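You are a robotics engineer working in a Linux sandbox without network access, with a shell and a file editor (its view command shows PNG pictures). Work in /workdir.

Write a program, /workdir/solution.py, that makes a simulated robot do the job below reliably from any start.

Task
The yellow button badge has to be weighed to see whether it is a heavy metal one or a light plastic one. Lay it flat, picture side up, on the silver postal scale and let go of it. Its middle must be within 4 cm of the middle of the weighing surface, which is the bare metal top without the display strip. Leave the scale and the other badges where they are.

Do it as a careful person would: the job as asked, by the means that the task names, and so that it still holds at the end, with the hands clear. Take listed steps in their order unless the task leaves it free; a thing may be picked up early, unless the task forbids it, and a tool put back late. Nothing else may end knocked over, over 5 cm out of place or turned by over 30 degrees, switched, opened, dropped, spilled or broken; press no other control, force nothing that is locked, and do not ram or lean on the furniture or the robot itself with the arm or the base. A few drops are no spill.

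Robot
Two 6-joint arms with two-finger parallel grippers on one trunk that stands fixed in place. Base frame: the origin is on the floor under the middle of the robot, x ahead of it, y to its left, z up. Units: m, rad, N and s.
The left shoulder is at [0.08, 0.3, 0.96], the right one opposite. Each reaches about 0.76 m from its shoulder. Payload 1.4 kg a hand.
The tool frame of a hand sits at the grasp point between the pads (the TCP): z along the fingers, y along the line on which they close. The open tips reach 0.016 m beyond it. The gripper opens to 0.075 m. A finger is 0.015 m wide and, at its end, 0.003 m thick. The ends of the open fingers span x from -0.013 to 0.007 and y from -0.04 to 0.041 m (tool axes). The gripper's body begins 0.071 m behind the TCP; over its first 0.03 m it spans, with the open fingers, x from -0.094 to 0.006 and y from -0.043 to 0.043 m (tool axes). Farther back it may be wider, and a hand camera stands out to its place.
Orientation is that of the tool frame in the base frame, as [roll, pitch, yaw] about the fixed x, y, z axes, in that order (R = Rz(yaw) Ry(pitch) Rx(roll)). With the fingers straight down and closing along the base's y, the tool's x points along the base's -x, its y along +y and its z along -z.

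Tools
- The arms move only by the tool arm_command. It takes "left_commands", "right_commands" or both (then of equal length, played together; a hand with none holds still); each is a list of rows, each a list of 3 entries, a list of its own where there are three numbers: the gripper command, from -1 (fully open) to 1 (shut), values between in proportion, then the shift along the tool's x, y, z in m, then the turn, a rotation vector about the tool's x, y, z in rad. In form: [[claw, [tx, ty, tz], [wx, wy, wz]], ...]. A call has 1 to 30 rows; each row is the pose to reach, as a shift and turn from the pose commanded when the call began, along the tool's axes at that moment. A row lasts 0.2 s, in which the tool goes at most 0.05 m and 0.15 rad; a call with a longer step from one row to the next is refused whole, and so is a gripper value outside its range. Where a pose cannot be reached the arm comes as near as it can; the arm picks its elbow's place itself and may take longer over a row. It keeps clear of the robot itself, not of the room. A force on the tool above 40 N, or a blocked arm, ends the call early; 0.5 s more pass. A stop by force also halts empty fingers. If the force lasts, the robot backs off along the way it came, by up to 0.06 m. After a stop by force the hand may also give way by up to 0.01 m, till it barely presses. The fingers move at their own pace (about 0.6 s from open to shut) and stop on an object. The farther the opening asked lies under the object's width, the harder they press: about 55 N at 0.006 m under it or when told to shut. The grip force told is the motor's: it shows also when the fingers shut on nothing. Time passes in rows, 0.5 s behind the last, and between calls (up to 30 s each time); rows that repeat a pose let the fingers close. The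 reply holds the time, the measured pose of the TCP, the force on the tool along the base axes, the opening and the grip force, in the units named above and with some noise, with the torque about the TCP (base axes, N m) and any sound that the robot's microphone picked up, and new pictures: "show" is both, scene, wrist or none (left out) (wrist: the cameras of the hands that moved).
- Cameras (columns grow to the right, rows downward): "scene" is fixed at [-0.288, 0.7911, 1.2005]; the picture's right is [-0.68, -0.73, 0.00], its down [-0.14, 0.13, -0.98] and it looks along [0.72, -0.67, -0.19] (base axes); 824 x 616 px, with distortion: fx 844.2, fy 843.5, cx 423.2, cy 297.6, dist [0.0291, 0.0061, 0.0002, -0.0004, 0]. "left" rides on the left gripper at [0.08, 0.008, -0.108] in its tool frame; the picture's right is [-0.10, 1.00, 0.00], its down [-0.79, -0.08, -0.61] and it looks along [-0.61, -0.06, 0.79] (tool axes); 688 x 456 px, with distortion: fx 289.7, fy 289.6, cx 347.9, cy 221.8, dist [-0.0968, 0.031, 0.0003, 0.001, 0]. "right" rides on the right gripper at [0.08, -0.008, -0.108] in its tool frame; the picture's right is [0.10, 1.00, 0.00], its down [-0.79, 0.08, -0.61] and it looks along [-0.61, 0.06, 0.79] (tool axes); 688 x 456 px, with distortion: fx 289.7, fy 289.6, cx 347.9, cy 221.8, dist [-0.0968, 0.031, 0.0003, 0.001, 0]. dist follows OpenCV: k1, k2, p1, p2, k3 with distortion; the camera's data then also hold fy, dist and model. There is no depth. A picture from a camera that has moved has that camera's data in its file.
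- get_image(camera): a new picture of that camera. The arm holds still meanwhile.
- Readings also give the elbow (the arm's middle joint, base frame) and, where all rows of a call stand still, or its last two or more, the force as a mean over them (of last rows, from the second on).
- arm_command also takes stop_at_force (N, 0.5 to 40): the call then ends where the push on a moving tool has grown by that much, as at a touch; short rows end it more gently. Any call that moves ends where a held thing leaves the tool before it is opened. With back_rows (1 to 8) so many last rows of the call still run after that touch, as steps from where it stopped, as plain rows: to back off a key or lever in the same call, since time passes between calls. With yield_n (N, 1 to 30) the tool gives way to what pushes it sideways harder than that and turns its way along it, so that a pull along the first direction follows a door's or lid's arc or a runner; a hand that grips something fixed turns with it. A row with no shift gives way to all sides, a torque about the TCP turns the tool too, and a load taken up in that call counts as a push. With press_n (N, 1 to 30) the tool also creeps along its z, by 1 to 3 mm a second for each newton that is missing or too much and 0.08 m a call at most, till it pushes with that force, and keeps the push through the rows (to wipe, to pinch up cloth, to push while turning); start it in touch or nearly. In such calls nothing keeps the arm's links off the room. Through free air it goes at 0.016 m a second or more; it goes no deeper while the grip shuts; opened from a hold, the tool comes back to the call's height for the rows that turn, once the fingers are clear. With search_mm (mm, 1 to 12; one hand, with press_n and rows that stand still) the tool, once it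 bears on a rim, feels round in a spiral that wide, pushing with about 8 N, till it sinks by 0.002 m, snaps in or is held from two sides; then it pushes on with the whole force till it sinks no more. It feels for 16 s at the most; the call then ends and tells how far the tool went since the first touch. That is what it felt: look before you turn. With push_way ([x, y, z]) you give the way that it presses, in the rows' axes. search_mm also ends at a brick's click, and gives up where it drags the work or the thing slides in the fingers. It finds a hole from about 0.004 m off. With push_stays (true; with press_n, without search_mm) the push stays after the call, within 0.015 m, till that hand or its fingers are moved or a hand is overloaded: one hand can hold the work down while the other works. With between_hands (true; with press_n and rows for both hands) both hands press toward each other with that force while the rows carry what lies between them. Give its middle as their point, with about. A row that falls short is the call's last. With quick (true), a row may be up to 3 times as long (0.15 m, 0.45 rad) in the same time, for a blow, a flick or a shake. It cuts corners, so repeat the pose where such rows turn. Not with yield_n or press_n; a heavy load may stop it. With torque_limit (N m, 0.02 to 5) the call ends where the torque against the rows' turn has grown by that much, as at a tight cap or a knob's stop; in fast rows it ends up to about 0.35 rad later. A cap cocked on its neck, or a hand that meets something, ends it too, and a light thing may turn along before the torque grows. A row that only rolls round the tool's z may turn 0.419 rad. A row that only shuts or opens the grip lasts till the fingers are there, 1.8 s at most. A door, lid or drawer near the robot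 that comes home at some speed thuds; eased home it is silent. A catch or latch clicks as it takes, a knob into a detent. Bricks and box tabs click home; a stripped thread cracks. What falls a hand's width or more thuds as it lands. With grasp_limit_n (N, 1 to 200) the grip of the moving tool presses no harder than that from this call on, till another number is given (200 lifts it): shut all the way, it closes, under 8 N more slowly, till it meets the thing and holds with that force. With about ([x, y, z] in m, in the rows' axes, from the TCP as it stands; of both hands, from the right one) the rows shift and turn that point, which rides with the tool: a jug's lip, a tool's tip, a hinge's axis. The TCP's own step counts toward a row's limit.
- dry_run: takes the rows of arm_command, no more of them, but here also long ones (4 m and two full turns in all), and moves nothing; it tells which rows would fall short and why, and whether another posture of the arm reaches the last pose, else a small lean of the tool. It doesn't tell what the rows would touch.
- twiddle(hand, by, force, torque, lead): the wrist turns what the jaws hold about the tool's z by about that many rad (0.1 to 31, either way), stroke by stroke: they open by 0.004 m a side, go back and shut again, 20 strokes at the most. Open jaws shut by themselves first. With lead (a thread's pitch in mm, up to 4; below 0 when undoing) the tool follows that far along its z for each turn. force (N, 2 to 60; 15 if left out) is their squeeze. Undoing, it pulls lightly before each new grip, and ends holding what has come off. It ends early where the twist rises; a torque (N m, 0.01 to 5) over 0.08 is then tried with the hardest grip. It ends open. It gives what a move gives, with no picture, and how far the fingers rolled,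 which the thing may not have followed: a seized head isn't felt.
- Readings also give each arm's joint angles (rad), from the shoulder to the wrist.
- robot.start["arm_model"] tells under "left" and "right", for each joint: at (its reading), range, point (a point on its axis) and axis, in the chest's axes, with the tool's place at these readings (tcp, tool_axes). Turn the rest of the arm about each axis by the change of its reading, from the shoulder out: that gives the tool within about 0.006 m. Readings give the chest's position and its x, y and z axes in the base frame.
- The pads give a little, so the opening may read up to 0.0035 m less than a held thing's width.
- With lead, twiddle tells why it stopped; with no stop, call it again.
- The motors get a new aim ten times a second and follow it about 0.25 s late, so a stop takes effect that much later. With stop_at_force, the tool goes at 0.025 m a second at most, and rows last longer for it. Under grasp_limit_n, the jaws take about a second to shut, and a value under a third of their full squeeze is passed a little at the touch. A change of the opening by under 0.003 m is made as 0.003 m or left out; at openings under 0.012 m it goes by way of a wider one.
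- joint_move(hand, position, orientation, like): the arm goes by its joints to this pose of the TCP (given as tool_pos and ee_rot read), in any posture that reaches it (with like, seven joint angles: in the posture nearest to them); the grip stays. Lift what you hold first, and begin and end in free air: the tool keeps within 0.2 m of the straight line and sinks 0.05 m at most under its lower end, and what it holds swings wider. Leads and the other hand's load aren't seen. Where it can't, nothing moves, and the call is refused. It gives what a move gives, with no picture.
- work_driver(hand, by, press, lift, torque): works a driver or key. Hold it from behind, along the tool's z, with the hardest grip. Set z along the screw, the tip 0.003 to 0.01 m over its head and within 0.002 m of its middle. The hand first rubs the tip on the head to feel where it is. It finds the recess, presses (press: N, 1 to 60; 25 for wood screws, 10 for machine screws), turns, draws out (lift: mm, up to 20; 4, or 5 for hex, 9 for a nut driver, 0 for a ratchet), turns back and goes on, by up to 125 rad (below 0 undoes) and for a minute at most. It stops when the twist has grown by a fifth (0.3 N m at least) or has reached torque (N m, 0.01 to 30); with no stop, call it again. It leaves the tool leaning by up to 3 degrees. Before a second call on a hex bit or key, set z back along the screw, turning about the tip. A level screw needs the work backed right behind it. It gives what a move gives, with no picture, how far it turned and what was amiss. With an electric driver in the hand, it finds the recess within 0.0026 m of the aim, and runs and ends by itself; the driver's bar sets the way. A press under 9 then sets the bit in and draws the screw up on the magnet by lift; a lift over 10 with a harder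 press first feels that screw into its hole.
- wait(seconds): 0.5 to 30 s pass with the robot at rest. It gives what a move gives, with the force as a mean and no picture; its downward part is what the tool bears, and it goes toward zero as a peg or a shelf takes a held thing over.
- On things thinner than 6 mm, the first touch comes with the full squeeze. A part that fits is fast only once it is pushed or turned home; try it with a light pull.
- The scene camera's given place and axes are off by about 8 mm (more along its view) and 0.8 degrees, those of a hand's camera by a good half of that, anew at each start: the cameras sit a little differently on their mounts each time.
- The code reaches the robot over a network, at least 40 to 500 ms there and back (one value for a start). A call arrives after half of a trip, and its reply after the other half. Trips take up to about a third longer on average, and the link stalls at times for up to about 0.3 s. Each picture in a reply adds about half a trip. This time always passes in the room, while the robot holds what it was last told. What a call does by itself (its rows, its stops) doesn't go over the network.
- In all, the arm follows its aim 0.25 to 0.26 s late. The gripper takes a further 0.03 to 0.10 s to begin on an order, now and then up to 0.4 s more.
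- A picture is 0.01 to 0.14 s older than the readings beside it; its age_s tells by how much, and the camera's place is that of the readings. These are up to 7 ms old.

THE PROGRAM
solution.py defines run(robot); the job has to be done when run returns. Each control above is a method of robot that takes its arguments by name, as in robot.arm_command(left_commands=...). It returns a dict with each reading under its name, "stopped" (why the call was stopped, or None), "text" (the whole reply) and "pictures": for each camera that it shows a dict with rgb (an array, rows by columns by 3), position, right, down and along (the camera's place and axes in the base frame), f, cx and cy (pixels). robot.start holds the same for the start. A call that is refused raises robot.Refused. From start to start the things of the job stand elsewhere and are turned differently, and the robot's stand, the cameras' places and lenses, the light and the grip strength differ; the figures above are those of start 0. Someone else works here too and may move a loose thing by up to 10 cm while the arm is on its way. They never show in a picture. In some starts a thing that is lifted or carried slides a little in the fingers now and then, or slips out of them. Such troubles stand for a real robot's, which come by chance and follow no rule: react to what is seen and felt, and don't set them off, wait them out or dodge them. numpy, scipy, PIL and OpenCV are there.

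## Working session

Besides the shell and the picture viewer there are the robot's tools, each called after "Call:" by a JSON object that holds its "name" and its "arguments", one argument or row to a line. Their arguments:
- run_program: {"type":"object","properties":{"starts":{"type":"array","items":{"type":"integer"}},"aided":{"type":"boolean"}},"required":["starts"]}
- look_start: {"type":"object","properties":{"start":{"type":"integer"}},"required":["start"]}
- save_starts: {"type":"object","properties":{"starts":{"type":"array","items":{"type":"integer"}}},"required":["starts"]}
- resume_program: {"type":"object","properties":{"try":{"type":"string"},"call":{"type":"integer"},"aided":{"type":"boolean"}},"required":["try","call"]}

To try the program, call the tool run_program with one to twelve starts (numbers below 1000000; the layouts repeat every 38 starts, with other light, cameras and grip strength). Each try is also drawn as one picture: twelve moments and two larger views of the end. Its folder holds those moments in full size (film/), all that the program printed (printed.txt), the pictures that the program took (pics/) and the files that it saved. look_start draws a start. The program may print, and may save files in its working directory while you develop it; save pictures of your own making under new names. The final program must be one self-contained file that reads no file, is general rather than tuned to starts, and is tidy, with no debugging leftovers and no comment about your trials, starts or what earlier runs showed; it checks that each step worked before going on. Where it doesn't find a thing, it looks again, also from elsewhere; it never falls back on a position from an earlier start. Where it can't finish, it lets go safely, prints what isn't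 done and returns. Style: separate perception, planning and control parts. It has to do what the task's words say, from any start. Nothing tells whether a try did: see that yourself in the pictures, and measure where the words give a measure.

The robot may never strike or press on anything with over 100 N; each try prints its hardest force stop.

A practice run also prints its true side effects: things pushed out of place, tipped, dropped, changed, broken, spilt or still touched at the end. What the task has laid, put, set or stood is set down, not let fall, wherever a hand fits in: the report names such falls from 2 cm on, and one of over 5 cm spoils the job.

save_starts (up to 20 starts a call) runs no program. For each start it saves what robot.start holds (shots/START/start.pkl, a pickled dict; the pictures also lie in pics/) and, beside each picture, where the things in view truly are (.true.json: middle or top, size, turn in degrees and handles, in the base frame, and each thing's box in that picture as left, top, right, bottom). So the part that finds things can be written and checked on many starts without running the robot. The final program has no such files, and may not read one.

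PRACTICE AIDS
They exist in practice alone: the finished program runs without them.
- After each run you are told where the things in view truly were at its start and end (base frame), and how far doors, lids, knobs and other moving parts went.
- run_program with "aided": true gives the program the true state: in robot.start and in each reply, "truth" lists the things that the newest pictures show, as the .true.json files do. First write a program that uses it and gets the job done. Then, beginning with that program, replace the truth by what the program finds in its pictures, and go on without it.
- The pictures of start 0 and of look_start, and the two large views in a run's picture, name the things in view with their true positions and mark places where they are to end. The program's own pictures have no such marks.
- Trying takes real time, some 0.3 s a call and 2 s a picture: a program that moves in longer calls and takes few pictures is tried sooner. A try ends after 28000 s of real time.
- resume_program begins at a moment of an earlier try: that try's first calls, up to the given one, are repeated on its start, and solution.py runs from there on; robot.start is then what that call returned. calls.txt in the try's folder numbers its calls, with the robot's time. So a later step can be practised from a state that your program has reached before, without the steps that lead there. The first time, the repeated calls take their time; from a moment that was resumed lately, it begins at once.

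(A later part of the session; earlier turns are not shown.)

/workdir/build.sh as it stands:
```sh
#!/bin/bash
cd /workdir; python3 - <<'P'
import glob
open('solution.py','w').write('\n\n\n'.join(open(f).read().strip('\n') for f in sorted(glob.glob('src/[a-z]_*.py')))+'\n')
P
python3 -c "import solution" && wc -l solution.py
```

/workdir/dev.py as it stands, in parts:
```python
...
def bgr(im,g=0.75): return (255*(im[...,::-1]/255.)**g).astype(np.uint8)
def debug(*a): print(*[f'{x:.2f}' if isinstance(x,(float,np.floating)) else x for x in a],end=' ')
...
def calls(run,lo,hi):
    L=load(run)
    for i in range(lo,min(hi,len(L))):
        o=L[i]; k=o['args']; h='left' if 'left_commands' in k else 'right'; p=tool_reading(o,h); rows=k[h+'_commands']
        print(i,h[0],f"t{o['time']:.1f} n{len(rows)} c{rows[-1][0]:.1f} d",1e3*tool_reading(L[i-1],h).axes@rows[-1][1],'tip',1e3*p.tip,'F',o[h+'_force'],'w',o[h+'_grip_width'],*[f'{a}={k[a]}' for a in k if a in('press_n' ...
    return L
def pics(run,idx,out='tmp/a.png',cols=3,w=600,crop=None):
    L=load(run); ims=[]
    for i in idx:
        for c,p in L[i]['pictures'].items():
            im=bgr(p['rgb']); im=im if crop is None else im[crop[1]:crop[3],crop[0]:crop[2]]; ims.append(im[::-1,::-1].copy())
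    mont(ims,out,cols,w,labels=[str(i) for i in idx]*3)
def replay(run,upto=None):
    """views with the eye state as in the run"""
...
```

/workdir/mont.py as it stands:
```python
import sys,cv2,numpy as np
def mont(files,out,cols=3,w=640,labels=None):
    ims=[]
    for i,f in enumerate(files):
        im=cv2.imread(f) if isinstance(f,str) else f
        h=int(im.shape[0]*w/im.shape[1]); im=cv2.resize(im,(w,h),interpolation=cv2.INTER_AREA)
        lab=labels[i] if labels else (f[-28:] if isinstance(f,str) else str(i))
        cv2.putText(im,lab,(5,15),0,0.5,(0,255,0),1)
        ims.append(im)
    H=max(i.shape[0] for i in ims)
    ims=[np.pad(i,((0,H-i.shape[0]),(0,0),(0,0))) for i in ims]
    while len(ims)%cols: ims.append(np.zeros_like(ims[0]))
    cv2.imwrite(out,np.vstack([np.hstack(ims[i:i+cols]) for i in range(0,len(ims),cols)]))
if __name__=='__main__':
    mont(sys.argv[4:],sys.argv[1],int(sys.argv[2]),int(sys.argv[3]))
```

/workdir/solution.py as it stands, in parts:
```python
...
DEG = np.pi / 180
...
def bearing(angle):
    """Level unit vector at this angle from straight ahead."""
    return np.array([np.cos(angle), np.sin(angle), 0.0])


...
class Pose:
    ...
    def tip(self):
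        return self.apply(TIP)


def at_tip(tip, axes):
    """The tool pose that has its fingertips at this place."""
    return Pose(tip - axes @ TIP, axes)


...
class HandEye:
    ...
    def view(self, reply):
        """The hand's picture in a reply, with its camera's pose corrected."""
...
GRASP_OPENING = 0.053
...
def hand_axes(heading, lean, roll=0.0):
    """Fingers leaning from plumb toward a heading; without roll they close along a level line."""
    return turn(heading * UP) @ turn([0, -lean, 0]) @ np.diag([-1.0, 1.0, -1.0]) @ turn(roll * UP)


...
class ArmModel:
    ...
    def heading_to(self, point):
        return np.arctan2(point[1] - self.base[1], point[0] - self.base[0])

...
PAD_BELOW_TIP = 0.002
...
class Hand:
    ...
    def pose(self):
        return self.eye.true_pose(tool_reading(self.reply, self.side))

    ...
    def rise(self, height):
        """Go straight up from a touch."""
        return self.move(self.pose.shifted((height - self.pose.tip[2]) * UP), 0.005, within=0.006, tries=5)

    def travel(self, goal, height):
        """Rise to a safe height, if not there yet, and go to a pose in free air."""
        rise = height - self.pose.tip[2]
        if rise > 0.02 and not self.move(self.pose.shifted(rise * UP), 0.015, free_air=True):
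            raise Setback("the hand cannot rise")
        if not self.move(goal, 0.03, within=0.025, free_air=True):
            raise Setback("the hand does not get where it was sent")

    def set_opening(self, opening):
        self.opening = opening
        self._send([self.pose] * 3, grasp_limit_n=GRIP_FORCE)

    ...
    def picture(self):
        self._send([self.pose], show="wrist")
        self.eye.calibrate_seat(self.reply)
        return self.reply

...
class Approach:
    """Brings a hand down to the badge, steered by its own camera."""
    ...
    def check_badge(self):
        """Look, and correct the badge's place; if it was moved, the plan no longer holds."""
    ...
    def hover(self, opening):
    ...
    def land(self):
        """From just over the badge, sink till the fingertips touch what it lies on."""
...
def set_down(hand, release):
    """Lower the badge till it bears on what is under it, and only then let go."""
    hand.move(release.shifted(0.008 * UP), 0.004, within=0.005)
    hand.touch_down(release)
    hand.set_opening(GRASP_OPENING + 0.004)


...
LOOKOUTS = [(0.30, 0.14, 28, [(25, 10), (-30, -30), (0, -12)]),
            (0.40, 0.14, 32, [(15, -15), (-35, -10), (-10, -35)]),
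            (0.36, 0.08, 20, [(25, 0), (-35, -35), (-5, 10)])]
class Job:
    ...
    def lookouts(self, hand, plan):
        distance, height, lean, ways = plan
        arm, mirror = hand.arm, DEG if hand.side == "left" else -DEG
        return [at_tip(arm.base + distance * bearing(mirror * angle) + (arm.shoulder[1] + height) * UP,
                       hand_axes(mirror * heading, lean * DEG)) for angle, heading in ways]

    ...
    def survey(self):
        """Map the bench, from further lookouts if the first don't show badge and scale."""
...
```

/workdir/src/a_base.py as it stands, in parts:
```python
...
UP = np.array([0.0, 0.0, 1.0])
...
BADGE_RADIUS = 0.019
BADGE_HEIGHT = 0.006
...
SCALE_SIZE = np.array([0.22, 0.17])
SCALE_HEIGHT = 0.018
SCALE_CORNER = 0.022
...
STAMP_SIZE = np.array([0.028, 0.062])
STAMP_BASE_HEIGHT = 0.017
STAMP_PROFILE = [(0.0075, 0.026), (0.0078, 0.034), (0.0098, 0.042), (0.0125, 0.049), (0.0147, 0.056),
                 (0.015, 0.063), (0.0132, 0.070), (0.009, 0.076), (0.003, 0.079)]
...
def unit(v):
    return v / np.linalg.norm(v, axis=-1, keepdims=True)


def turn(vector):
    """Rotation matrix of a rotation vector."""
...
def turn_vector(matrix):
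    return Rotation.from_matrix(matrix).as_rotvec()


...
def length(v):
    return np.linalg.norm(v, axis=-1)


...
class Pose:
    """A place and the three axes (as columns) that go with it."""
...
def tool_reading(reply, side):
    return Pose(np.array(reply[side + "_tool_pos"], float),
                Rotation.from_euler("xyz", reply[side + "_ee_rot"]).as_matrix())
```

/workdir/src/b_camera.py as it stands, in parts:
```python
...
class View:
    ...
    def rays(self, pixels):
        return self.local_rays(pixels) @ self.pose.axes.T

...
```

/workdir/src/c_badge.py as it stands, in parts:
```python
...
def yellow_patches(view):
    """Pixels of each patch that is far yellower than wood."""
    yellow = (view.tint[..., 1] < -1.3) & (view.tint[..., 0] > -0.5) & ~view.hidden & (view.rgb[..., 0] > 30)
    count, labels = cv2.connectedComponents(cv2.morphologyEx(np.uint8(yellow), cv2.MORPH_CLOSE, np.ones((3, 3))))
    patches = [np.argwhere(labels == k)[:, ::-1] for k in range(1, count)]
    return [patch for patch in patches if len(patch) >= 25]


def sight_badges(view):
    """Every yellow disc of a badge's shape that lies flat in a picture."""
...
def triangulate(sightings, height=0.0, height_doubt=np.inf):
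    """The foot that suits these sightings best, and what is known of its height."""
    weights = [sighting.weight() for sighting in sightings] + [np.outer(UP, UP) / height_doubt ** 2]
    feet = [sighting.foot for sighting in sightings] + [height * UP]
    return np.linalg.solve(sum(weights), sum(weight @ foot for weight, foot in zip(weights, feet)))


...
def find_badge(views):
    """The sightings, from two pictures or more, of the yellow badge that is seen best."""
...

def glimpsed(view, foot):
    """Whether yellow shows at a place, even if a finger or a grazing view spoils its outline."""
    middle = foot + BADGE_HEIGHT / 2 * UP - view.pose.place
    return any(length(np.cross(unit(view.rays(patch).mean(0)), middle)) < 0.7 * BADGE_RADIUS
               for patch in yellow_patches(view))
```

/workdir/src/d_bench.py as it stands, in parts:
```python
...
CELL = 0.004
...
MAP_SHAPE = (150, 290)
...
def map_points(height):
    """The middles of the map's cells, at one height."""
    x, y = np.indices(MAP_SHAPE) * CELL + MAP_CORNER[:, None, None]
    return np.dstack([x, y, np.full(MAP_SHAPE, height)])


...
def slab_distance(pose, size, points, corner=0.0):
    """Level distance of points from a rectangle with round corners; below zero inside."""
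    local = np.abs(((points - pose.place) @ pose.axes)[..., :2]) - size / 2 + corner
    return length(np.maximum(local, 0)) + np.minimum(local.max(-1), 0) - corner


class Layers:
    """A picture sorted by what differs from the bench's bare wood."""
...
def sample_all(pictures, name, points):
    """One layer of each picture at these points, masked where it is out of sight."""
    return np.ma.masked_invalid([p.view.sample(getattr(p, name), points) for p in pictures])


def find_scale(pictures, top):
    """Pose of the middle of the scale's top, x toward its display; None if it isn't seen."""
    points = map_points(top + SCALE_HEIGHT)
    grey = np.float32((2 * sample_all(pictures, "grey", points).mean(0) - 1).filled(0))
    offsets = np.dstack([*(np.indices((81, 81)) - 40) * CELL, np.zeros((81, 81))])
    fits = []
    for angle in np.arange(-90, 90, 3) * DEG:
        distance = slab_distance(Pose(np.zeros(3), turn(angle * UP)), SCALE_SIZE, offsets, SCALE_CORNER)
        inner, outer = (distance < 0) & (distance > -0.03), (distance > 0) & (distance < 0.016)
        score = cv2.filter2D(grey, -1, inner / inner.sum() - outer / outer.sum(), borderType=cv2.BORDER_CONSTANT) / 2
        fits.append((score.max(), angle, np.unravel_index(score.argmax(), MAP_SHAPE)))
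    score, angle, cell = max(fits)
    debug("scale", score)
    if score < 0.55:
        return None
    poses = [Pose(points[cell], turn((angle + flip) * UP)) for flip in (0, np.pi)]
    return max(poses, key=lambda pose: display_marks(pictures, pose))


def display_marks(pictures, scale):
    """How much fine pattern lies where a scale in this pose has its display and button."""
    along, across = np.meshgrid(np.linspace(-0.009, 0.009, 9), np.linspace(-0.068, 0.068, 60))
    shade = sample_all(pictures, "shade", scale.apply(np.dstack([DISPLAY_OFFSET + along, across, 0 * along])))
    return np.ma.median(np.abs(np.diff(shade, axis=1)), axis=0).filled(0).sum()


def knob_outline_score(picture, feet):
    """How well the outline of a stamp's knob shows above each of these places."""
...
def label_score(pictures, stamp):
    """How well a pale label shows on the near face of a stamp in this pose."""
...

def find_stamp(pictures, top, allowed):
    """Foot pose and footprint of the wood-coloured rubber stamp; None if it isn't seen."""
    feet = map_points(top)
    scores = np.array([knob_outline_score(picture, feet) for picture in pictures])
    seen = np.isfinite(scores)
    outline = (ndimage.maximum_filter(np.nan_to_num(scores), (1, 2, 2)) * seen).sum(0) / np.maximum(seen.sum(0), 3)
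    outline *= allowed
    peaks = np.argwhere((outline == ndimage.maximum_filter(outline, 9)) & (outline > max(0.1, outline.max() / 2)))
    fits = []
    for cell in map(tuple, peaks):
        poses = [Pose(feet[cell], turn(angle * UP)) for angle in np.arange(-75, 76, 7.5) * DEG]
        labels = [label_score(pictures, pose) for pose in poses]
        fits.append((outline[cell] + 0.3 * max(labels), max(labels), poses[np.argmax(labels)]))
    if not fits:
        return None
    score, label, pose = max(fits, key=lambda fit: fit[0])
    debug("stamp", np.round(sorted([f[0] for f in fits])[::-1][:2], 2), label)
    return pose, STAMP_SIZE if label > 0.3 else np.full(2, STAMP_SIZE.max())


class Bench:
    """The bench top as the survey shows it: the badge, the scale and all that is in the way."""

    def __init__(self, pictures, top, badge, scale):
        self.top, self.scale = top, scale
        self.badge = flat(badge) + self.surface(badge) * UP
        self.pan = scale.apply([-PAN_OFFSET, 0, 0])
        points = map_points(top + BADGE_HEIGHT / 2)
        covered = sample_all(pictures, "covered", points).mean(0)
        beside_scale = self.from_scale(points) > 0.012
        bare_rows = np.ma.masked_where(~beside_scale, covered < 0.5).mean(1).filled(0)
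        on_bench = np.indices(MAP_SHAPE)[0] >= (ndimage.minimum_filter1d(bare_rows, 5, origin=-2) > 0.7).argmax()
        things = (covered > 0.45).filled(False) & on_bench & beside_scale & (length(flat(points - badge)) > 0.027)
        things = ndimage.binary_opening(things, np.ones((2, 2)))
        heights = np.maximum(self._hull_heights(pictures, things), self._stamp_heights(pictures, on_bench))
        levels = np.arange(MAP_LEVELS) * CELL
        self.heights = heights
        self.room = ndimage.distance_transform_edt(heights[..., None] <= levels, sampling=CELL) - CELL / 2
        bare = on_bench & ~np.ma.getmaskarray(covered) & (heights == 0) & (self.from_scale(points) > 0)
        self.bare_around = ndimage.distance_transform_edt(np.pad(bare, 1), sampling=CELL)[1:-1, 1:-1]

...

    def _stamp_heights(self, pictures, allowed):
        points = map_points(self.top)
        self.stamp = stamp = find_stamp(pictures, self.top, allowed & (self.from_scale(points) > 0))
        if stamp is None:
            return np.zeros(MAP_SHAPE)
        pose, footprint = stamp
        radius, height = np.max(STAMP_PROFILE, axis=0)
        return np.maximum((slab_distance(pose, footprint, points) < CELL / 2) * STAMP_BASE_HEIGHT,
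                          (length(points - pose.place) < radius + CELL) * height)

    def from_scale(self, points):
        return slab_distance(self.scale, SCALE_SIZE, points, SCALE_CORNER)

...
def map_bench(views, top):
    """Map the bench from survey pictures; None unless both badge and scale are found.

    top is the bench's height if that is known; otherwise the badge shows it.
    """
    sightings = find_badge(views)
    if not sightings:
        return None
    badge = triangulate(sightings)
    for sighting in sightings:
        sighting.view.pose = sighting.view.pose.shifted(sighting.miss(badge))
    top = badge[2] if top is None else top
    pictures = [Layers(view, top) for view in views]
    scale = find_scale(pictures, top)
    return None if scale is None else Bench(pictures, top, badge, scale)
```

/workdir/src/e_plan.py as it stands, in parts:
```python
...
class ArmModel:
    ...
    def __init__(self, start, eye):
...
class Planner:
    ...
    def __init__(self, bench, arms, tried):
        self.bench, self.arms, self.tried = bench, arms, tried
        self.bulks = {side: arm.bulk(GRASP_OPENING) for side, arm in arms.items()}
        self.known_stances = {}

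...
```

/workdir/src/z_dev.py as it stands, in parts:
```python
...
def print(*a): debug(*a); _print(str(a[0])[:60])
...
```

```bash
cd /workdir && cat > exp5.py <<'EOF'

def _truth(o): return np.array([t for t in o['truth'] if t['name']=='button badge' and t['centre'][0]<0.82][0]['centre'])
def _run(robot):
    job=Job(robot); bench=job.survey(); hand=job.hands['left']; b0=_truth(hand.reply); off=bench.badge-b0
    R=[]
    for lean in ((30,42) if b0[0]<.6 else (46,51)):
      for ahead in (0,-5,5,-10,10,-14):
        try:
            hand.travel(job.lookouts(hand,LOOKOUTS[0])[-1],job.safe_height); b=_truth(hand.picture()); bench.badge=b+off
            rad=hand.arm.heading_to(b); f=bearing(rad)
            ap=Approach(hand,bench,at_tip(bench.badge+1e-3*ahead*f,hand_axes(rad,lean*DEG)))
            ap.hover(GRASP_OPENING); ap.land(); before=(ap.foot-hand.pose.tip)@f
            ap.height=hand.pose.tip[2]-PAD_BELOW_TIP,.001; ap.check_badge(); s=ap.sightings[-1]; tip=hand.pose.tip; cam=s.view.pose.place
            pin=cam+(s.foot-cam)*(tip[2]-.002-cam[2])/(s.foot-cam)[2]; b1=_truth(hand.reply)
            hand.set_opening(0.0); w=hand.reply['left_grip_width']; creep=(hand.pose.tip-tip)@f; b2=_truth(hand.picture())
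            r=f"L{lean} ahead {ahead} before {1e3*before:.1f} off {1e3*(ap.foot-tip)@f:.1f} size {1e3*(s.foot-tip)@f:.1f},{1e3*(s.foot-tip)[2]:.1f} pin {1e3*(pin-tip)@f:.1f} creep {1e3*creep:.1f} w {1e3*w:.1f} squeezed {1e3*(b2-b1)@f:.0f}"
            R.append(r)
            if hand.holds_badge:
                o=hand.pose; hand.rise(o.tip[2]+.014); hand.picture(); t=[t for t in hand.reply['truth'] if t['name']=='button badge' and t['centre'][0]<0.82][0]
                R[-1]+=f" lifted z {t['centre'][2]} tilt {t['tilt']} w {1e3*hand.reply['left_grip_width']:.1f} #{len(_LOG)-1}"
                set_down(hand,o)
        except Setback as e: R.append(f"L{lean} ahead {ahead} "+str(e)[:60])
    hand.travel(job.lookouts(hand,LOOKOUTS[0])[-1],job.safe_height)
    open('res.txt','w').write('\n'.join(R)+'\n')
EOF
./build.sh; cat exp5.py >> solution.py
```

```text
1238 solution.py
```

Call:
{"name": "run_program", "arguments": {
  "starts": [2,21],
  "aided": true
}}

```text
start 2: the program ran to its end; ended at 549 s after 411 calls; force stops 0; side effects: none; picture: runs/012_start2/film.png
truly, at the start (base frame, m): button badge middle [0.552, 0.22, 0.883], turned -55.0 degrees; postal scale pan top [0.552, 0.067, 0.898], turned 90.0 degrees; badge blank middle [0.55, 0.37, 0.883], turned 100.0 degrees; badge blank middle [0.55, 0.425, 0.883], turned 50.0 degrees; badge blank middle [0.55, 0.48, 0.883], turned 0.0 degrees; rubber stamp middle [0.62, 0.387, 0.919], turned -90.0 degrees; postal scale middle [0.57, 0.067, 0.889], turned 90.0 degrees; postal scale tare button middle [0.656, 0.122, 0.899], slid to -0.0 (shut 0.0, open 0.002); band shirt middle [0.771, -0.425, 0.885], its own corners [[0.653, -0.285, 0.882], [0.882, -0.284, 0.882], [0.723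, -0.371, 0.883], [0.818, -0.371, 0.885]], 33% lying open; open disc mailer middle [0.59, -0.67, 0.888], turned -90.0 degrees
truly, at the end (base frame, m): button badge middle [0.591, 0.2, 0.883], turned -38.0 degrees; postal scale pan top [0.552, 0.067, 0.898], turned 90.0 degrees; badge blank middle [0.55, 0.37, 0.883], turned 100.0 degrees; badge blank middle [0.55, 0.425, 0.883], turned 50.0 degrees; rubber stamp middle [0.62, 0.387, 0.919], turned -90.0 degrees; badge blank middle [0.55, 0.48, 0.883], turned 0.0 degrees; postal scale middle [0.57, 0.067, 0.889], turned 90.0 degrees; postal scale tare button middle [0.656, 0.122, 0.899], slid to -0.0 (shut 0.0, open 0.002)
truly, parts that move: postal scale tare button slides from 0 (shut) to 2 (open) mm: -0 at the start, -0 to -0 on the way, -0 at the end

start 21: the program ran to its end; ended at 608 s after 348 calls; force stops 0; side effects: none; picture: runs/012_start21/film.png
truly, at the start (base frame, m): button badge middle [0.633, 0.199, 0.883], turned -49.0 degrees; postal scale pan top [0.552, 0.035, 0.898], turned 90.0 degrees; badge blank middle [0.55, 0.37, 0.883], turned 100.0 degrees; rubber stamp middle [0.62, 0.355, 0.919], turned -90.0 degrees; badge blank middle [0.55, 0.48, 0.883], turned 0.0 degrees; postal scale middle [0.57, 0.035, 0.889], turned 90.0 degrees; postal scale tare button middle [0.656, 0.09, 0.899], slid to -0.0 (shut 0.0, open 0.002); band shirt middle [0.771, -0.425, 0.885], its own corners [[0.653, -0.285, 0.882], [0.882, -0.284, 0.882], [0.723, -0.371, 0.883], [0.818, -0.371, 0.885]], 33% lying open; open disc mailer middle [0.59, -0.67, 0.888], turned -90.0 degrees
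truly, at the end (base frame, m): button badge middle [0.75, 0.165, 0.883], turned -68.0 degrees; postal scale pan top [0.552, 0.035, 0.898], turned 90.0 degrees; badge blank middle [0.55, 0.37, 0.883], turned 100.0 degrees; badge blank middle [0.55, 0.425, 0.883], turned 50.0 degrees; rubber stamp middle [0.62, 0.355, 0.919], turned -90.0 degrees; badge blank middle [0.55, 0.48, 0.883], turned 0.0 degrees; postal scale middle [0.57, 0.035, 0.889], turned 90.0 degrees; postal scale tare button middle [0.656, 0.09, 0.899], slid to -0.0 (shut 0.0, open 0.002)
truly, parts that move: postal scale tare button slides from 0 (shut) to 2 (open) mm: -0 at the start, -0 to -0 on the way, -0 at the end
```

```bash
cd /workdir && ./build.sh; cat runs/012_start*/res.txt
```

```text
1238 solution.py
L30 ahead 0 before 0.1 off 0.5 size 2.6,-3.7 pin -0.4 creep 1.5 w 35.9 squeezed 0 lifted z 0.89 tilt 1 w 35.9 #40
L30 ahead -5 before 5.6 off 5.7 size 8.7,-3.9 pin 5.0 creep 3.5 w 35.9 squeezed 1 lifted z 0.891 tilt 1 w 35.9 #72
L30 ahead 5 before -5.9 off -4.6 size -3.4,-3.2 pin -5.7 creep 0.2 w 35.6 squeezed 0 lifted z 0.89 tilt 0 w 35.6 #107
L30 ahead -10 before 9.4 off 9.4 size 12.4,-4.1 pin 8.2 creep 1.1 w 35.6 squeezed 1 lifted z 0.892 tilt 0 w 35.6 #141
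L30 ahead 10 before -10.1 off -9.5 size -8.8,-3.0 pin -10.5 creep 6.0 w 0.9 squeezed -5
L30 ahead -14 before 13.7 off 13.8 size 18.3,-4.6 pin 12.9 creep 6.3 w 35.6 squeezed 5 lifted z 0.892 tilt 0 w 35.6 #203
L42 ahead 0 before -0.0 off -0.2 size 3.0,-3.0 pin -0.7 creep 5.0 w 35.6 squeezed 1 lifted z 0.89 tilt 1 w 35.6 #235
L42 ahead -5 before 4.7 off 4.3 size 8.6,-3.6 pin 3.1 creep 2.6 w 35.6 squeezed 1 lifted z 0.89 tilt 1 w 35.6 #272
L42 ahead 5 before -5.3 off -5.2 size -3.5,-2.8 pin -6.2 creep 3.3 w 35.6 squeezed 2 lifted z 0.897 tilt 0 w 35.6 #310
L42 ahead -10 before 10.2 off 10.3 size 15.2,-3.5 pin 9.5 creep 7.7 w 35.6 squeezed 6 lifted z 0.899 tilt 1 w 35.6 #350
L42 ahead 10 before -9.8 off -9.8 size -8.7,-2.5 pin -10.4 creep 4.6 w 0.0 squeezed -13
L42 ahead -14 before 13.3 off 12.7 size 19.3,-4.2 pin 11.0 creep 3.0 w 0.0 squeezed 18
L46 ahead 0 before -1.0 off 0.9 size 5.5,-3.3 pin -0.6 creep 0.9 w 36.3 squeezed 1 lifted z 0.89 tilt 1 w 36.3 #39
L46 ahead -5 before 4.1 off 3.9 size 7.7,-2.8 pin 6.2 creep 2.6 w 0.0 squeezed 0
L46 ahead 5 before -6.3 off -3.5 size -0.2,-3.2 pin -5.6 creep 0.4 w 36.0 squeezed 0 lifted z 0.894 tilt 1 w 36.0 #107
L46 ahead -10 before 8.2 off 10.3 size 18.2,-3.8 pin 9.4 creep 0.5 w 0.0 squeezed 18
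L46 ahead 10 the hand does not settle over the badge
L46 ahead -14 before 13.2 off 14.3 size 23.5,-3.8 pin 14.4 creep 1.5 w 0.0 squeezed 14
L51 ahead 0 before 1.1 off 2.9 size 18.7,-4.1 pin 3.3 creep 2.7 w 36.6 squeezed 1 lifted z 0.893 tilt 1 w 36.6 #210
L51 ahead -5 before 3.7 off 7.3 size 23.1,-4.4 pin 5.3 creep 0.9 w 35.7 squeezed 4 lifted z 0.895 tilt 1 w 35.7 #249
L51 ahead 5 the fingers came down on something else
L51 ahead -10 before 8.4 off 12.0 size 37.2,-5.3 pin 10.6 creep 0.6 w 0.0 squeezed 19
L51 ahead 10 the hand does not settle over the badge
L51 ahead -14 the hand does not settle over the badge
```

```bash
cd /workdir; python - <<'EOF'
from dev import *
L=calls('012_start21',56,76)
I=[i for i in range(56,76) if 'show' in L[i]['args']]
for i in I: print(i,[ (t['centre'],t['tilt']) for t in L[i]['truth'] if t['name']=='button badge'][:1])
pics('012_start21',I[:4],cols=2,w=600,crop=(200,120,500,320))
EOF
```

```text
56 l t101.5 n1 c-0.5 d [0. 0. 0.] tip [559.51 211.06 993.57] F [-0.2, 0.1, 0.9] w 0.0573 show=wrist 
57 l t103.4 n3 c-0.4 d [0. 0. 0.] tip [559.79 210.93 993.97] F [-2.5, 0.5, -0.7] w 0.0534 
58 l t106.1 n9 c-0.4 d [ 68.6  -13.2  -14.68] tip [629.46 198.38 983.71] F [-5.2, 1.5, -0.8] w 0.0534 
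59 l t108.6 n8 c-0.4 d [ -0.7   -0.6  -60.03] tip [630.76 197.5  927.71] F [-1.8, -0.6, 1.5] w 0.0534 
60 l t109.7 n1 c-0.4 d [0. 0. 0.] tip [630.66 197.4  927.61] F [0.1, 0.1, 1.6] w 0.0534 show=wrist 
61 l t112.4 n8 c-0.4 d [  1.73  -0.35 -31.64] tip [632.62 197.48 897.24] F [0.3, -0.2, 1.9] w 0.0534 
62 l t113.5 n1 c-0.4 d [0. 0. 0.] tip [632.49 197.49 897.13] F [0.1, -0.1, 2.0] w 0.0534 show=wrist 
63 l t115.7 n5 c-0.4 d [ -0.27  -0.35 -10.24] tip [632.36 197.6  886.32] F [-0.4, -0.7, 1.6] w 0.0534 
64 l t116.9 n2 c-0.4 d [-0.17 -0.45 -4.01] tip [631.   196.91 881.2 ] F [0.2, -1.0, 1.4] w 0.0534 
65 l t118.2 n2 c-0.4 d [ 1.13  0.15 -4.03] tip [631.59 197.51 876.74] F [-5.8, 0.6, 1.6] w 0.0534 
66 l t119.5 n2 c-0.4 d [ 0.63 -0.45 -3.99] tip [632.78 196.29 876.77] F [0.1, 1.0, 2.7] w 0.0534 
67 l t120.8 n2 c-0.4 d [-0.47  0.75 -3.95] tip [633.08 196.8  876.27] F [-5.3, 2.3, 2.7] w 0.0534 
68 l t122.0 n2 c-0.4 d [-0.77  0.25 -3.95] tip [633.09 196.72 876.27] F [-5.2, 1.4, 4.1] w 0.0534 
69 l t123.1 n1 c-0.4 d [0. 0. 0.] tip [633.09 196.72 876.27] F [-4.2, 1.3, 5.2] w 0.0534 show=wrist 
70 l t127.3 n3 c1.0 d [0. 0. 0.] tip [635.59 195.88 876.12] F [-5.5, 1.4, 2.2] w 0.0 
71 l t128.3 n1 c1.0 d [0. 0. 0.] tip [635.59 195.88 876.12] F [-6.0, 0.8, 3.4] w 0.0 show=wrist 
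72 l t131.2 n9 c1.0 d [  0.     0.   113.16] tip [634.96 195.89 970.1 ] F [-3.9, 1.8, -2.3] w 0.0 
73 l t134.5 n12 c1.0 d [-270.6   102.92  130.94] tip [ 359.71  297.23 1099.22] F [-0.7, -0.5, -0.6] w 0.0 
74 l t135.6 n1 c1.0 d [0. 0. 0.] tip [ 359.71  297.33 1099.32] F [-0.1, -1.5, -1.3] w 0.0 show=wrist 
75 l t139.0 n12 c1.0 d [ 272.71 -101.85 -111.18] tip [634.22 195.12 995.58] F [-6.9, 1.5, -3.0] w 0.0 
56 [([0.636, 0.197, 0.883], 0)]
60 [([0.636, 0.197, 0.883], 0)]
62 [([0.7, 0.183, 0.883], 0)]
69 [([0.7, 0.183, 0.883], 0)]
71 [([0.7, 0.183, 0.883], 0)]
74 [([0.7, 0.183, 0.883], 0)]
```

View /workdir/tmp/a.png

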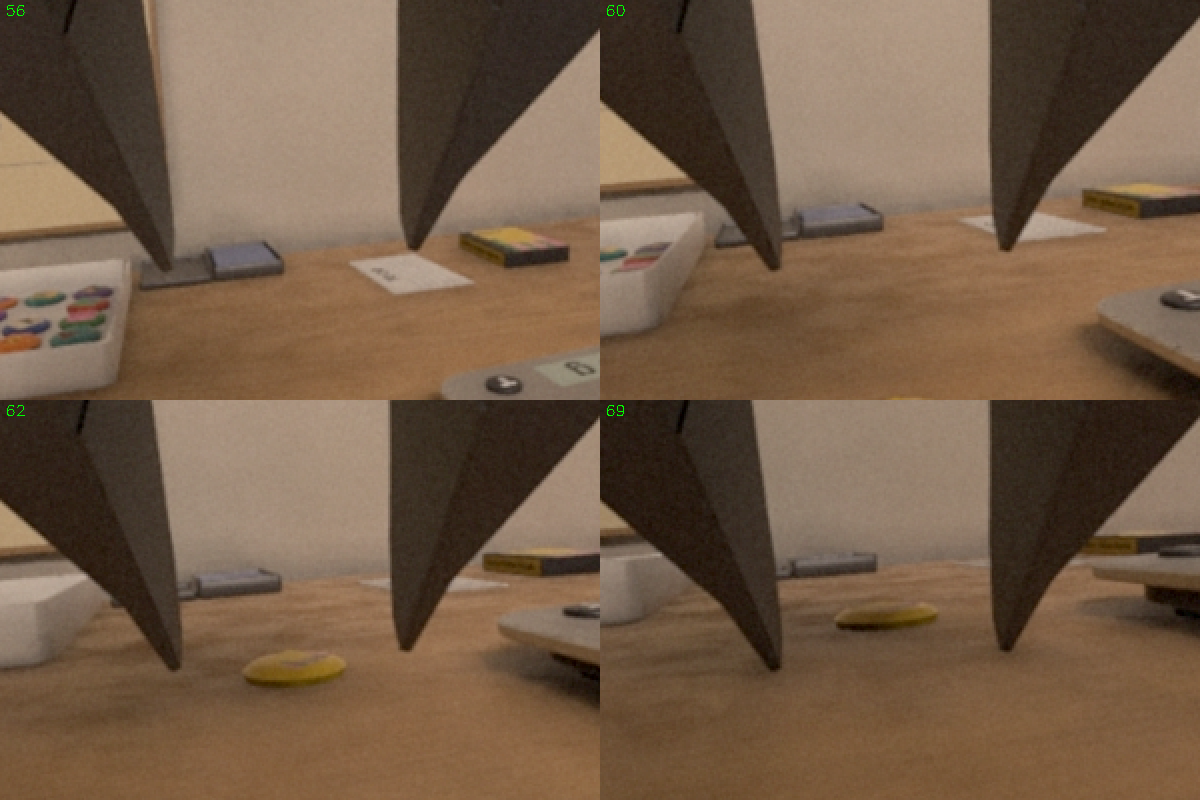

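```bash
cd /workdir && cat > t24.py <<'EOF'
from dev import *
import dev,sys
dev.debug=lambda *a,**k:None
ims=[]
for run in ['011_start52','011_start24','010_start9']:
    L,V,eye=replay(run,16); Vs=list(V.values())
    s=find_badge(Vs); b=triangulate(s); P=[Layers(v,b[2]) for v in Vs]
    g=sample_all(P,'grey',map_points(b[2]+SCALE_HEIGHT)).mean(0)
    ims.append(np.dstack([np.uint8(g.filled(.5)*255)]*3)[::-1,::-1].copy())
    if run.endswith('52'): A=[bgr(v.rgb)[::-1,::-1].copy() for v in Vs]
mont(A+ims,'tmp/a.png',3,560)
EOF
python t24.py
```

```text
(no output)
```

View /workdir/tmp/a.png

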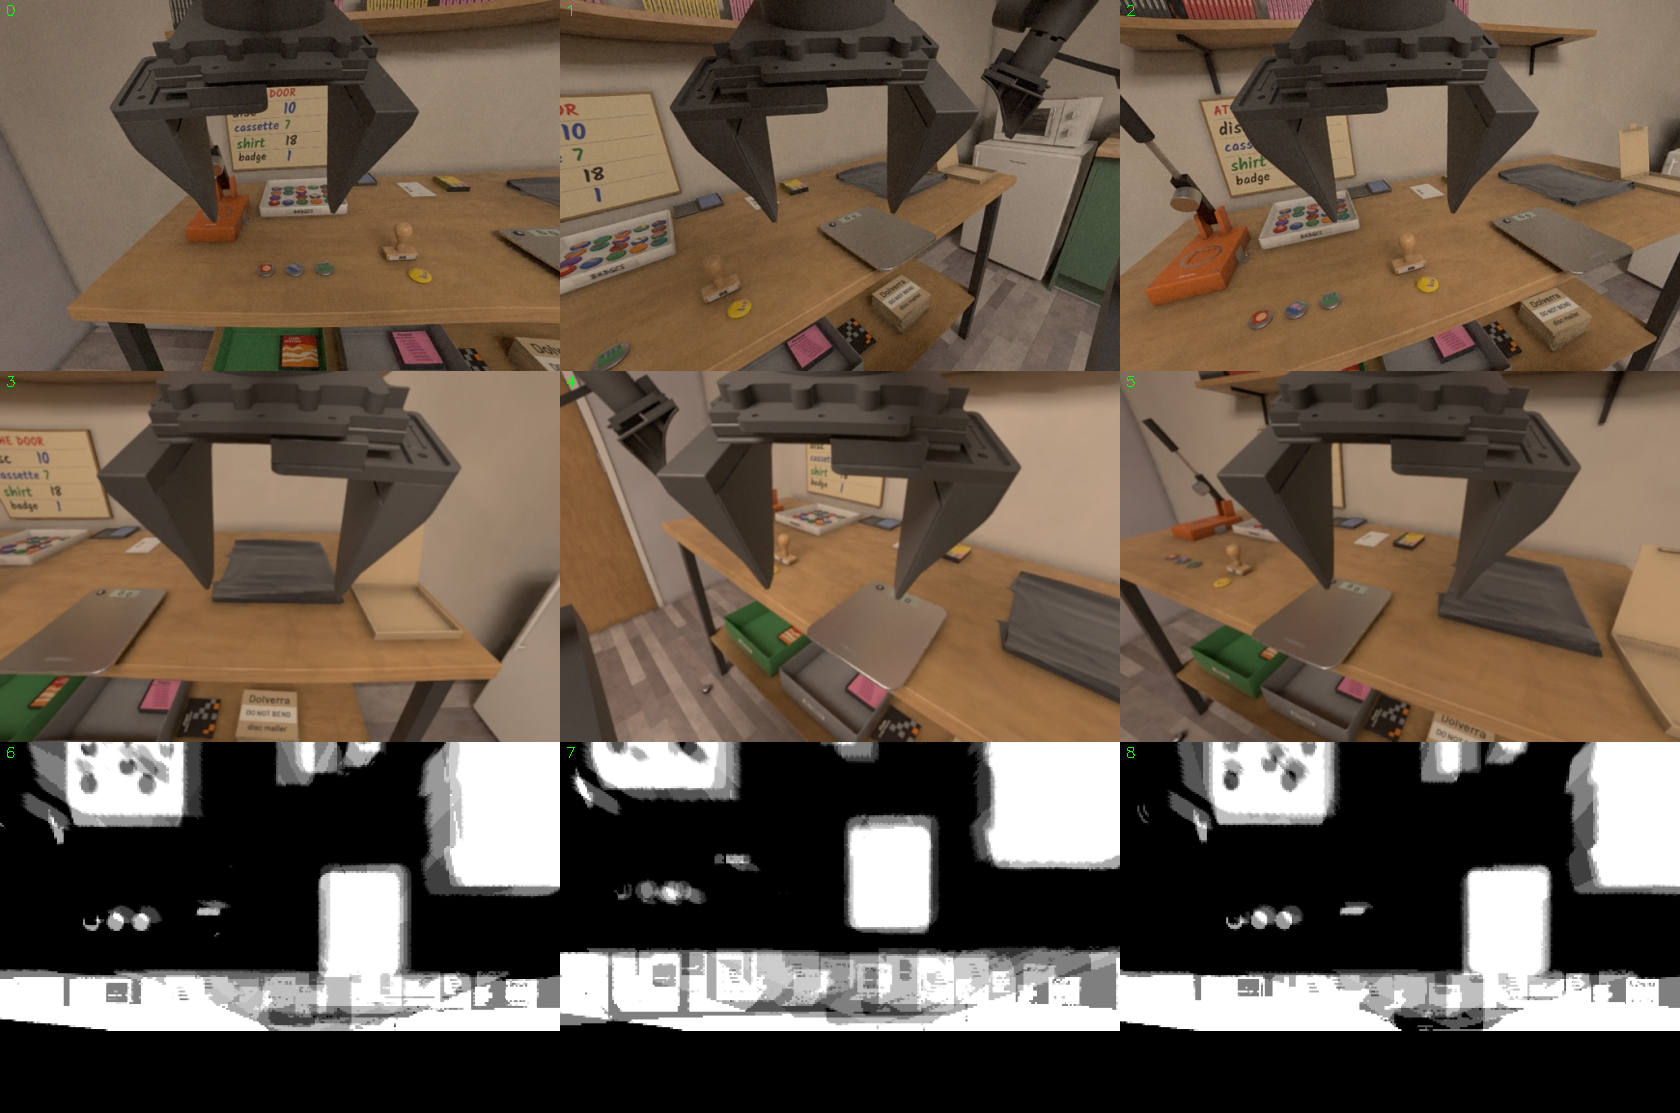

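```bash
cd /workdir && cat > ed.py <<'EOF'
def sub(path, old, new):
    s=open(path).read(); assert s.count(old)==1,(path,old[:50],s.count(old)); open(path,'w').write(s.replace(old,new))
def between(path, a, b, new):
    s=open(path).read(); i=s.index(a); j=s.index(b,i) if b else len(s); open(path,'w').write(s[:i]+new+s[j:])
A,B,C,D,E,F,G=[f'/workdir/src/{n}.py' for n in 'a_base b_camera c_badge d_bench e_plan f_control g_job'.split()]
EOF
python - <<'EOF'
from ed import *
between(D,'def find_scale','def display_marks','''def find_bench(pictures, top):
    """Mask of the map's cells behind the bench's front edge, which is where rows of bare wood begin."""
    bare_rows = (sample_all(pictures, "covered", map_points(top + BADGE_HEIGHT / 2)).mean(0) < 0.5).mean(1).filled(0)
    return np.indices(MAP_SHAPE)[0] >= (ndimage.minimum_filter1d(bare_rows, 5, origin=-2) > 0.6).argmax()


def find_scale(pictures, top, on_bench):
    """Pose of the middle of the scale's top, x toward its display; None if it isn't seen.

    It is a grey slab with, on each of its four sides, wood or the bench's edge.
    """
    points = map_points(top + SCALE_HEIGHT)
    grey = sample_all(pictures, "grey", points).mean(0)
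    slab, ground = grey.filled(0), np.where(on_bench, (1 - grey).filled(0), 1)
    offsets = np.dstack([*(np.indices((81, 81)) - 40) * CELL, np.zeros((81, 81))])
    behind_edge = ndimage.minimum_filter1d(on_bench, 21, axis=0)

    def share(image, region):
        return cv2.filter2D(np.float32(image), -1, region / region.sum(), borderType=cv2.BORDER_CONSTANT)

    fits = []
    for angle in np.arange(-90, 90, 3) * DEG:
        pose = Pose(np.zeros(3), turn(angle * UP))
        distance = slab_distance(pose, SCALE_SIZE, offsets, SCALE_CORNER)
        x, y = np.moveaxis((offsets @ pose.axes)[..., :2] / SCALE_SIZE, -1, 0)
        sides = [share(ground, (distance > 0) & (distance < 0.016) & side)
                 for side in (x > abs(y), -x > abs(y), y > abs(x), -y > abs(x))]
        inside = share(slab, (distance < 0) & (distance > -0.03))
        score = (inside + (np.mean(sides, 0) + np.min(sides, 0)) / 2 - 1) * behind_edge
        fits.append((score.max(), angle, np.unravel_index(score.argmax(), MAP_SHAPE)))
        debug.scores = np.maximum(debug.scores, score) if len(fits) > 1 else score
    score, angle, cell = max(fits)
    debug("scale", score, debug.scores[length(points - points[cell]) > 0.12].max())
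    if score < 0.45:
        return None
    poses = [Pose(points[cell], turn((angle + flip) * UP)) for flip in (0, np.pi)]
    return max(poses, key=lambda pose: display_marks(pictures, pose))


''')
sub(D,'def __init__(self, pictures, top, badge, scale):','def __init__(self, pictures, top, on_bench, badge, scale):')
between(D,'        bare_rows = np.ma.masked_where','        things = (covered','')
sub(D,'''    scale = find_scale(pictures, top)
    return None if scale is None else Bench(pictures, top, badge, scale)''','''    on_bench = find_bench(pictures, top)
    scale = find_scale(pictures, top, on_bench)
    return None if scale is None else Bench(pictures, top, on_bench, badge, scale)


''')
between(C,'def glimpsed',None,'''def glimpsed(view, foot):
    """Whether yellow shows at a place, though a finger or a grazing view spoils its outline."""
    if any(length(sighting.foot - foot) < 0.13 for sighting in sight_badges(view)):
        return False
    middle = foot + BADGE_HEIGHT / 2 * UP - view.pose.place
    return any(length(np.cross(unit(view.rays(patch).mean(0)), middle)) < 0.7 * BADGE_RADIUS
               for patch in yellow_patches(view))


''')
EOF
cat > t25.py <<'EOF'
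# all surveys: scale scores, errors vs truth
from dev import *
import dev,os,sys
from multiprocessing import Pool
def job(d):
    run=os.path.basename(d); L,V,eye=replay(run); out=[]
    I=sorted(V); S=[I[k:k+6] for k in range(len(I)-5) if [V[j].side for j in I[k:k+6]]==['left']*3+['right']*3 and all(V[j].reply[V[j].side+'_tool_pos'][2]>1.06 for j in I[k:k+6])]
    top=None; T={}
    for o in L:
        for t in o.get('truth',[]): T.setdefault(t['name'],t)
    for s in S:
        got={}
        def dbg(*a,**k): got[a[0]]=a[1:]
        dev.debug=dbg
        Bn=map_bench([V[j] for j in s],top)
        if Bn is None: out.append((run,s[0],None)); continue
        top=Bn.top; b=[t for j in s for t in V[j].reply.get('truth',[]) if t['name']=='button badge' and t['centre'][0]<.83][0]['centre']
        eb=(Bn.badge-b)[:2]*1e3
        out.append((run,s[0],got['scale'],eb,1e3*(Bn.pan-T['postal scale pan']['top'])[:2]-eb,np.degrees(turn_vector(Bn.scale.axes)[2]),1e3*(Bn.stamp[0].place-T['rubber stamp']['centre'])[:2]-eb if Bn.stamp else None,got.get('stamp'),1e3*(top-.88),.3+CELL*(Bn.bare_around.max(1)>0).argmax()))
    return out
Ds=sorted(sum((glob.glob(f'runs/{a}_*') for a in sys.argv[1:]),[]))
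with Pool(2) as p: R=sum(p.map(job,Ds),[])
pickle.dump(R,open('tmp/surveys.pkl','wb'))
print('none',[r for r in R if r[2] is None]); R=[r for r in R if r[2] is not None]
np.set_printoptions(precision=2)
print(len(R),'scale best',np.percentile([r[2][0] for r in R],[0,5,25,50,100]),'second',np.percentile([r[2][1] for r in R],[50,95,100]))
print('badge err',np.abs([r[3] for r in R]).max(0),'pan rel',np.mean([r[4] for r in R],0),np.abs([r[4] for r in R]).max(0),'angle',sorted({round(r[5]) for r in R}),'top',np.percentile([r[8] for r in R],[0,50,100]),'front',sorted({round(r[9],3) for r in R}))
for r in R:
    if r[6] is None or length(r[6])>9 or r[2][0]<.62 or length(r[4])>11: print(r[0],r[1],np.array(r[2]),'pan',r[4],'stamp',r[6],r[7])
EOF
time python t25.py 010 011
```

```text
none []
62 scale best [0.66 0.7  0.76 0.81 0.89] second [0.38 0.4  0.41]
badge err [7.43 4.93] pan rel [-0.88 -0.13] [6.14 4.91] angle [0] top [-10.72  -0.52   4.97] front [np.float64(0.428), np.float64(0.432), np.float64(0.436), np.float64(0.472), np.float64(0.476)]
011_start21 60 [0.83 0.37] pan [ 0.42 -0.19] stamp [-5.58 -8.19] (array([0.38, 0.38]), np.float64(0.5606892903645834))
011_start22 132 [0.73 0.39] pan [-1.18 -1.21] stamp [8.82 2.79] (array([0.54, 0.25]), np.float64(0.9660319010416667))
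011_start24 6 [0.66 0.36] pan [-3.43 -1.07] stamp [-5.43 -9.07] (array([0.34, 0.23]), np.float64(0.6128853462837838))
real	1m34.031s
user	2m58.921s
sys	0m3.419s
```

```bash
cd /workdir && python - <<'EOF'
from ed import *
sub(D,'if score < 0.45:','if score < 0.52:')
between(D,'def find_stamp','class Bench','''def find_stamps(pictures, top, allowed):
    """Foot pose and footprint of the wood-coloured rubber stamp, and of whatever looks nearly as much like it."""
    feet = map_points(top)
    scores = np.array([knob_outline_score(picture, feet) for picture in pictures])
    seen = np.isfinite(scores)
    outline = (ndimage.maximum_filter(np.nan_to_num(scores), (1, 2, 2)) * seen).sum(0) / np.maximum(seen.sum(0), 3)
    outline *= allowed
    peaks = np.argwhere((outline == ndimage.maximum_filter(outline, 9)) & (outline > max(0.1, outline.max() / 2)))
    fits = []
    for cell in map(tuple, peaks):
        poses = [Pose(feet[cell], turn(angle * UP)) for angle in np.arange(-75, 76, 7.5) * DEG]
        labels = [label_score(pictures, pose) for pose in poses]
        footprint = STAMP_SIZE if max(labels) > 0.3 else np.full(2, STAMP_SIZE.max())
        fits.append((outline[cell] + 0.3 * max(labels), poses[np.argmax(labels)], footprint))
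        debug("cand", feet[cell][:2], outline[cell], max(labels), end="")
    likeliest = max((score for score, _, _ in fits), default=0)
    return [(pose, footprint) for score, pose, footprint in fits if score > 0.7 * likeliest]


''')
between(D,'    def _stamp_heights','    def from_scale','''    def _stamp_heights(self, pictures, allowed):
        points, heights = map_points(self.top), np.zeros(MAP_SHAPE)
        radius, height = np.max(STAMP_PROFILE, axis=0)
        self.stamps = find_stamps(pictures, self.top, allowed & (self.from_scale(points) > 0))
        for pose, footprint in self.stamps:
            heights = np.maximum(heights, (slab_distance(pose, footprint, points) < CELL / 2) * STAMP_BASE_HEIGHT)
            heights[length(points - pose.place) < radius + CELL] = height
        return heights

''')
s=open('t25.py').read()
s=s.replace("def dbg(*a,**k): got[a[0]]=a[1:]","def dbg(*a,**k): got[a[0]]=a[1:] if a[0]!='cand' else got.get('cand',[])+[np.r_[a[1],a[2],a[3]]]")
s=s.replace("1e3*(Bn.stamp[0].place-T['rubber stamp']['centre'])[:2]-eb if Bn.stamp else None,got.get('stamp')","min((1e3*(p.place-T['rubber stamp']['centre'])[:2]-eb for p,_ in Bn.stamps),key=length,default=None),(len(Bn.stamps),*got.get('cand',[]))")
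s=s.replace("or length(r[4])>11:","or length(r[4])>11 or r[7][0]>1:")
open('t25.py','w').write(s)
EOF
python t25.py 010 011
```

```text
none []
62 scale best [0.66 0.7  0.76 0.81 0.89] second [0.38 0.4  0.41]
badge err [7.43 4.93] pan rel [-0.88 -0.13] [6.14 4.91] angle [0] top [-10.72  -0.52   4.97] front [np.float64(0.428), np.float64(0.432), np.float64(0.436), np.float64(0.472), np.float64(0.476)]
010_start1 64 [0.84 0.35] pan [-4.01  0.76] stamp [-2.01  0.76] (2, array([0.62, 0.2 , 0.4 , 0.99]), array([0.62, 0.2 , 0.4 , 0.98]))
010_start7 6 [0.87 0.36] pan [-2.28  1.34] stamp [-0.28  1.34] (2, array([0.62, 0.44, 0.33, 1.  ]), array([0.62, 0.45, 0.33, 0.99]))
010_start7 28 [0.85 0.36] pan [-3.81  1.46] stamp [-1.81  1.46] (2, array([0.62, 0.44, 0.32, 0.99]), array([0.62, 0.45, 0.32, 0.98]))
010_start8 59 [0.85 0.35] pan [ 1.05 -0.51] stamp [-0.95 -0.51] (2, array([0.69, 0.26, 0.16, 0.95]), array([0.69, 0.27, 0.16, 1.  ]), array([0.76, 0.57, 0.12, 0.42]), array([0.76, 0.58, 0.12, 0.38]), array([0.77, 0.57, 0.12, 0.47]), array([0.77, 0.58, 0.12, 0.44]), array([0.79, 0.58, 0.1 , 0.48]))
011_start13 29 [0.82 0.38] pan [-1.17 -1.75] stamp [4.83 2.25] (2, array([0.63, 0.34, 0.21, 0.96]), array([0.63, 0.35, 0.21, 0.93]), array([0.76, 0.52, 0.12, 0.33]), array([0.76, 0.53, 0.12, 0.3 ]))
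011_start15 98 [0.8  0.39] pan [0.5  1.16] stamp [-1.5   1.16] (2, array([0.72, 0.22, 0.21, 0.99]), array([0.72, 0.22, 0.21, 0.99]), array([0.8 , 0.52, 0.14, 0.3 ]))
011_start17 6 [0.82 0.37] pan [-2.13 -3.46] stamp [3.87 0.54] (2, array([0.63, 0.4 , 0.29, 0.98]), array([0.63, 0.41, 0.29, 1.  ]))
011_start18 59 [0.81 0.38] pan [-2.21  1.14] stamp [-0.21  1.14] (4, array([0.66, 0.33, 0.19, 0.92]), array([0.66, 0.34, 0.19, 0.86]), array([0.67, 0.33, 0.19, 0.99]), array([0.67, 0.34, 0.19, 0.95]), array([0.79, 0.52, 0.11, 0.23]), array([0.79, 0.52, 0.11, 0.21]))
011_start21 60 [0.83 0.37] pan [ 0.42 -0.19] stamp [-5.58 -4.19] (2, array([0.6 , 0.33, 0.16, 0.31]), array([0.61, 0.35, 0.21, 0.56]), array([0.61, 0.35, 0.21, 0.55]), array([0.75, 0.52, 0.12, 0.32]), array([0.75, 0.52, 0.12, 0.32]), array([0.76, 0.52, 0.12, 0.37]), array([0.76, 0.52, 0.12, 0.35]))
011_start22 132 [0.73 0.39] pan [-1.18 -1.21] stamp [8.82 2.79] (1, array([0.72, 0.22, 0.25, 0.97]), array([0.81, 0.52, 0.14, 0.36]))
011_start24 6 [0.66 0.36] pan [-3.43 -1.07] stamp [-5.43 -9.07] (1, array([ 0.49,  0.48,  0.1 , -0.12]), array([0.67, 0.29, 0.15, 0.61]), array([0.82, 0.58, 0.12, 0.29]), array([0.82, 0.58, 0.12, 0.35]))
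011_start47 6 [0.84 0.4 ] pan [ 2.51 -0.95] stamp [ 0.51 -0.95] (2, array([0.58, 0.17, 0.33, 0.99]), array([0.58, 0.18, 0.33, 0.98]))
```

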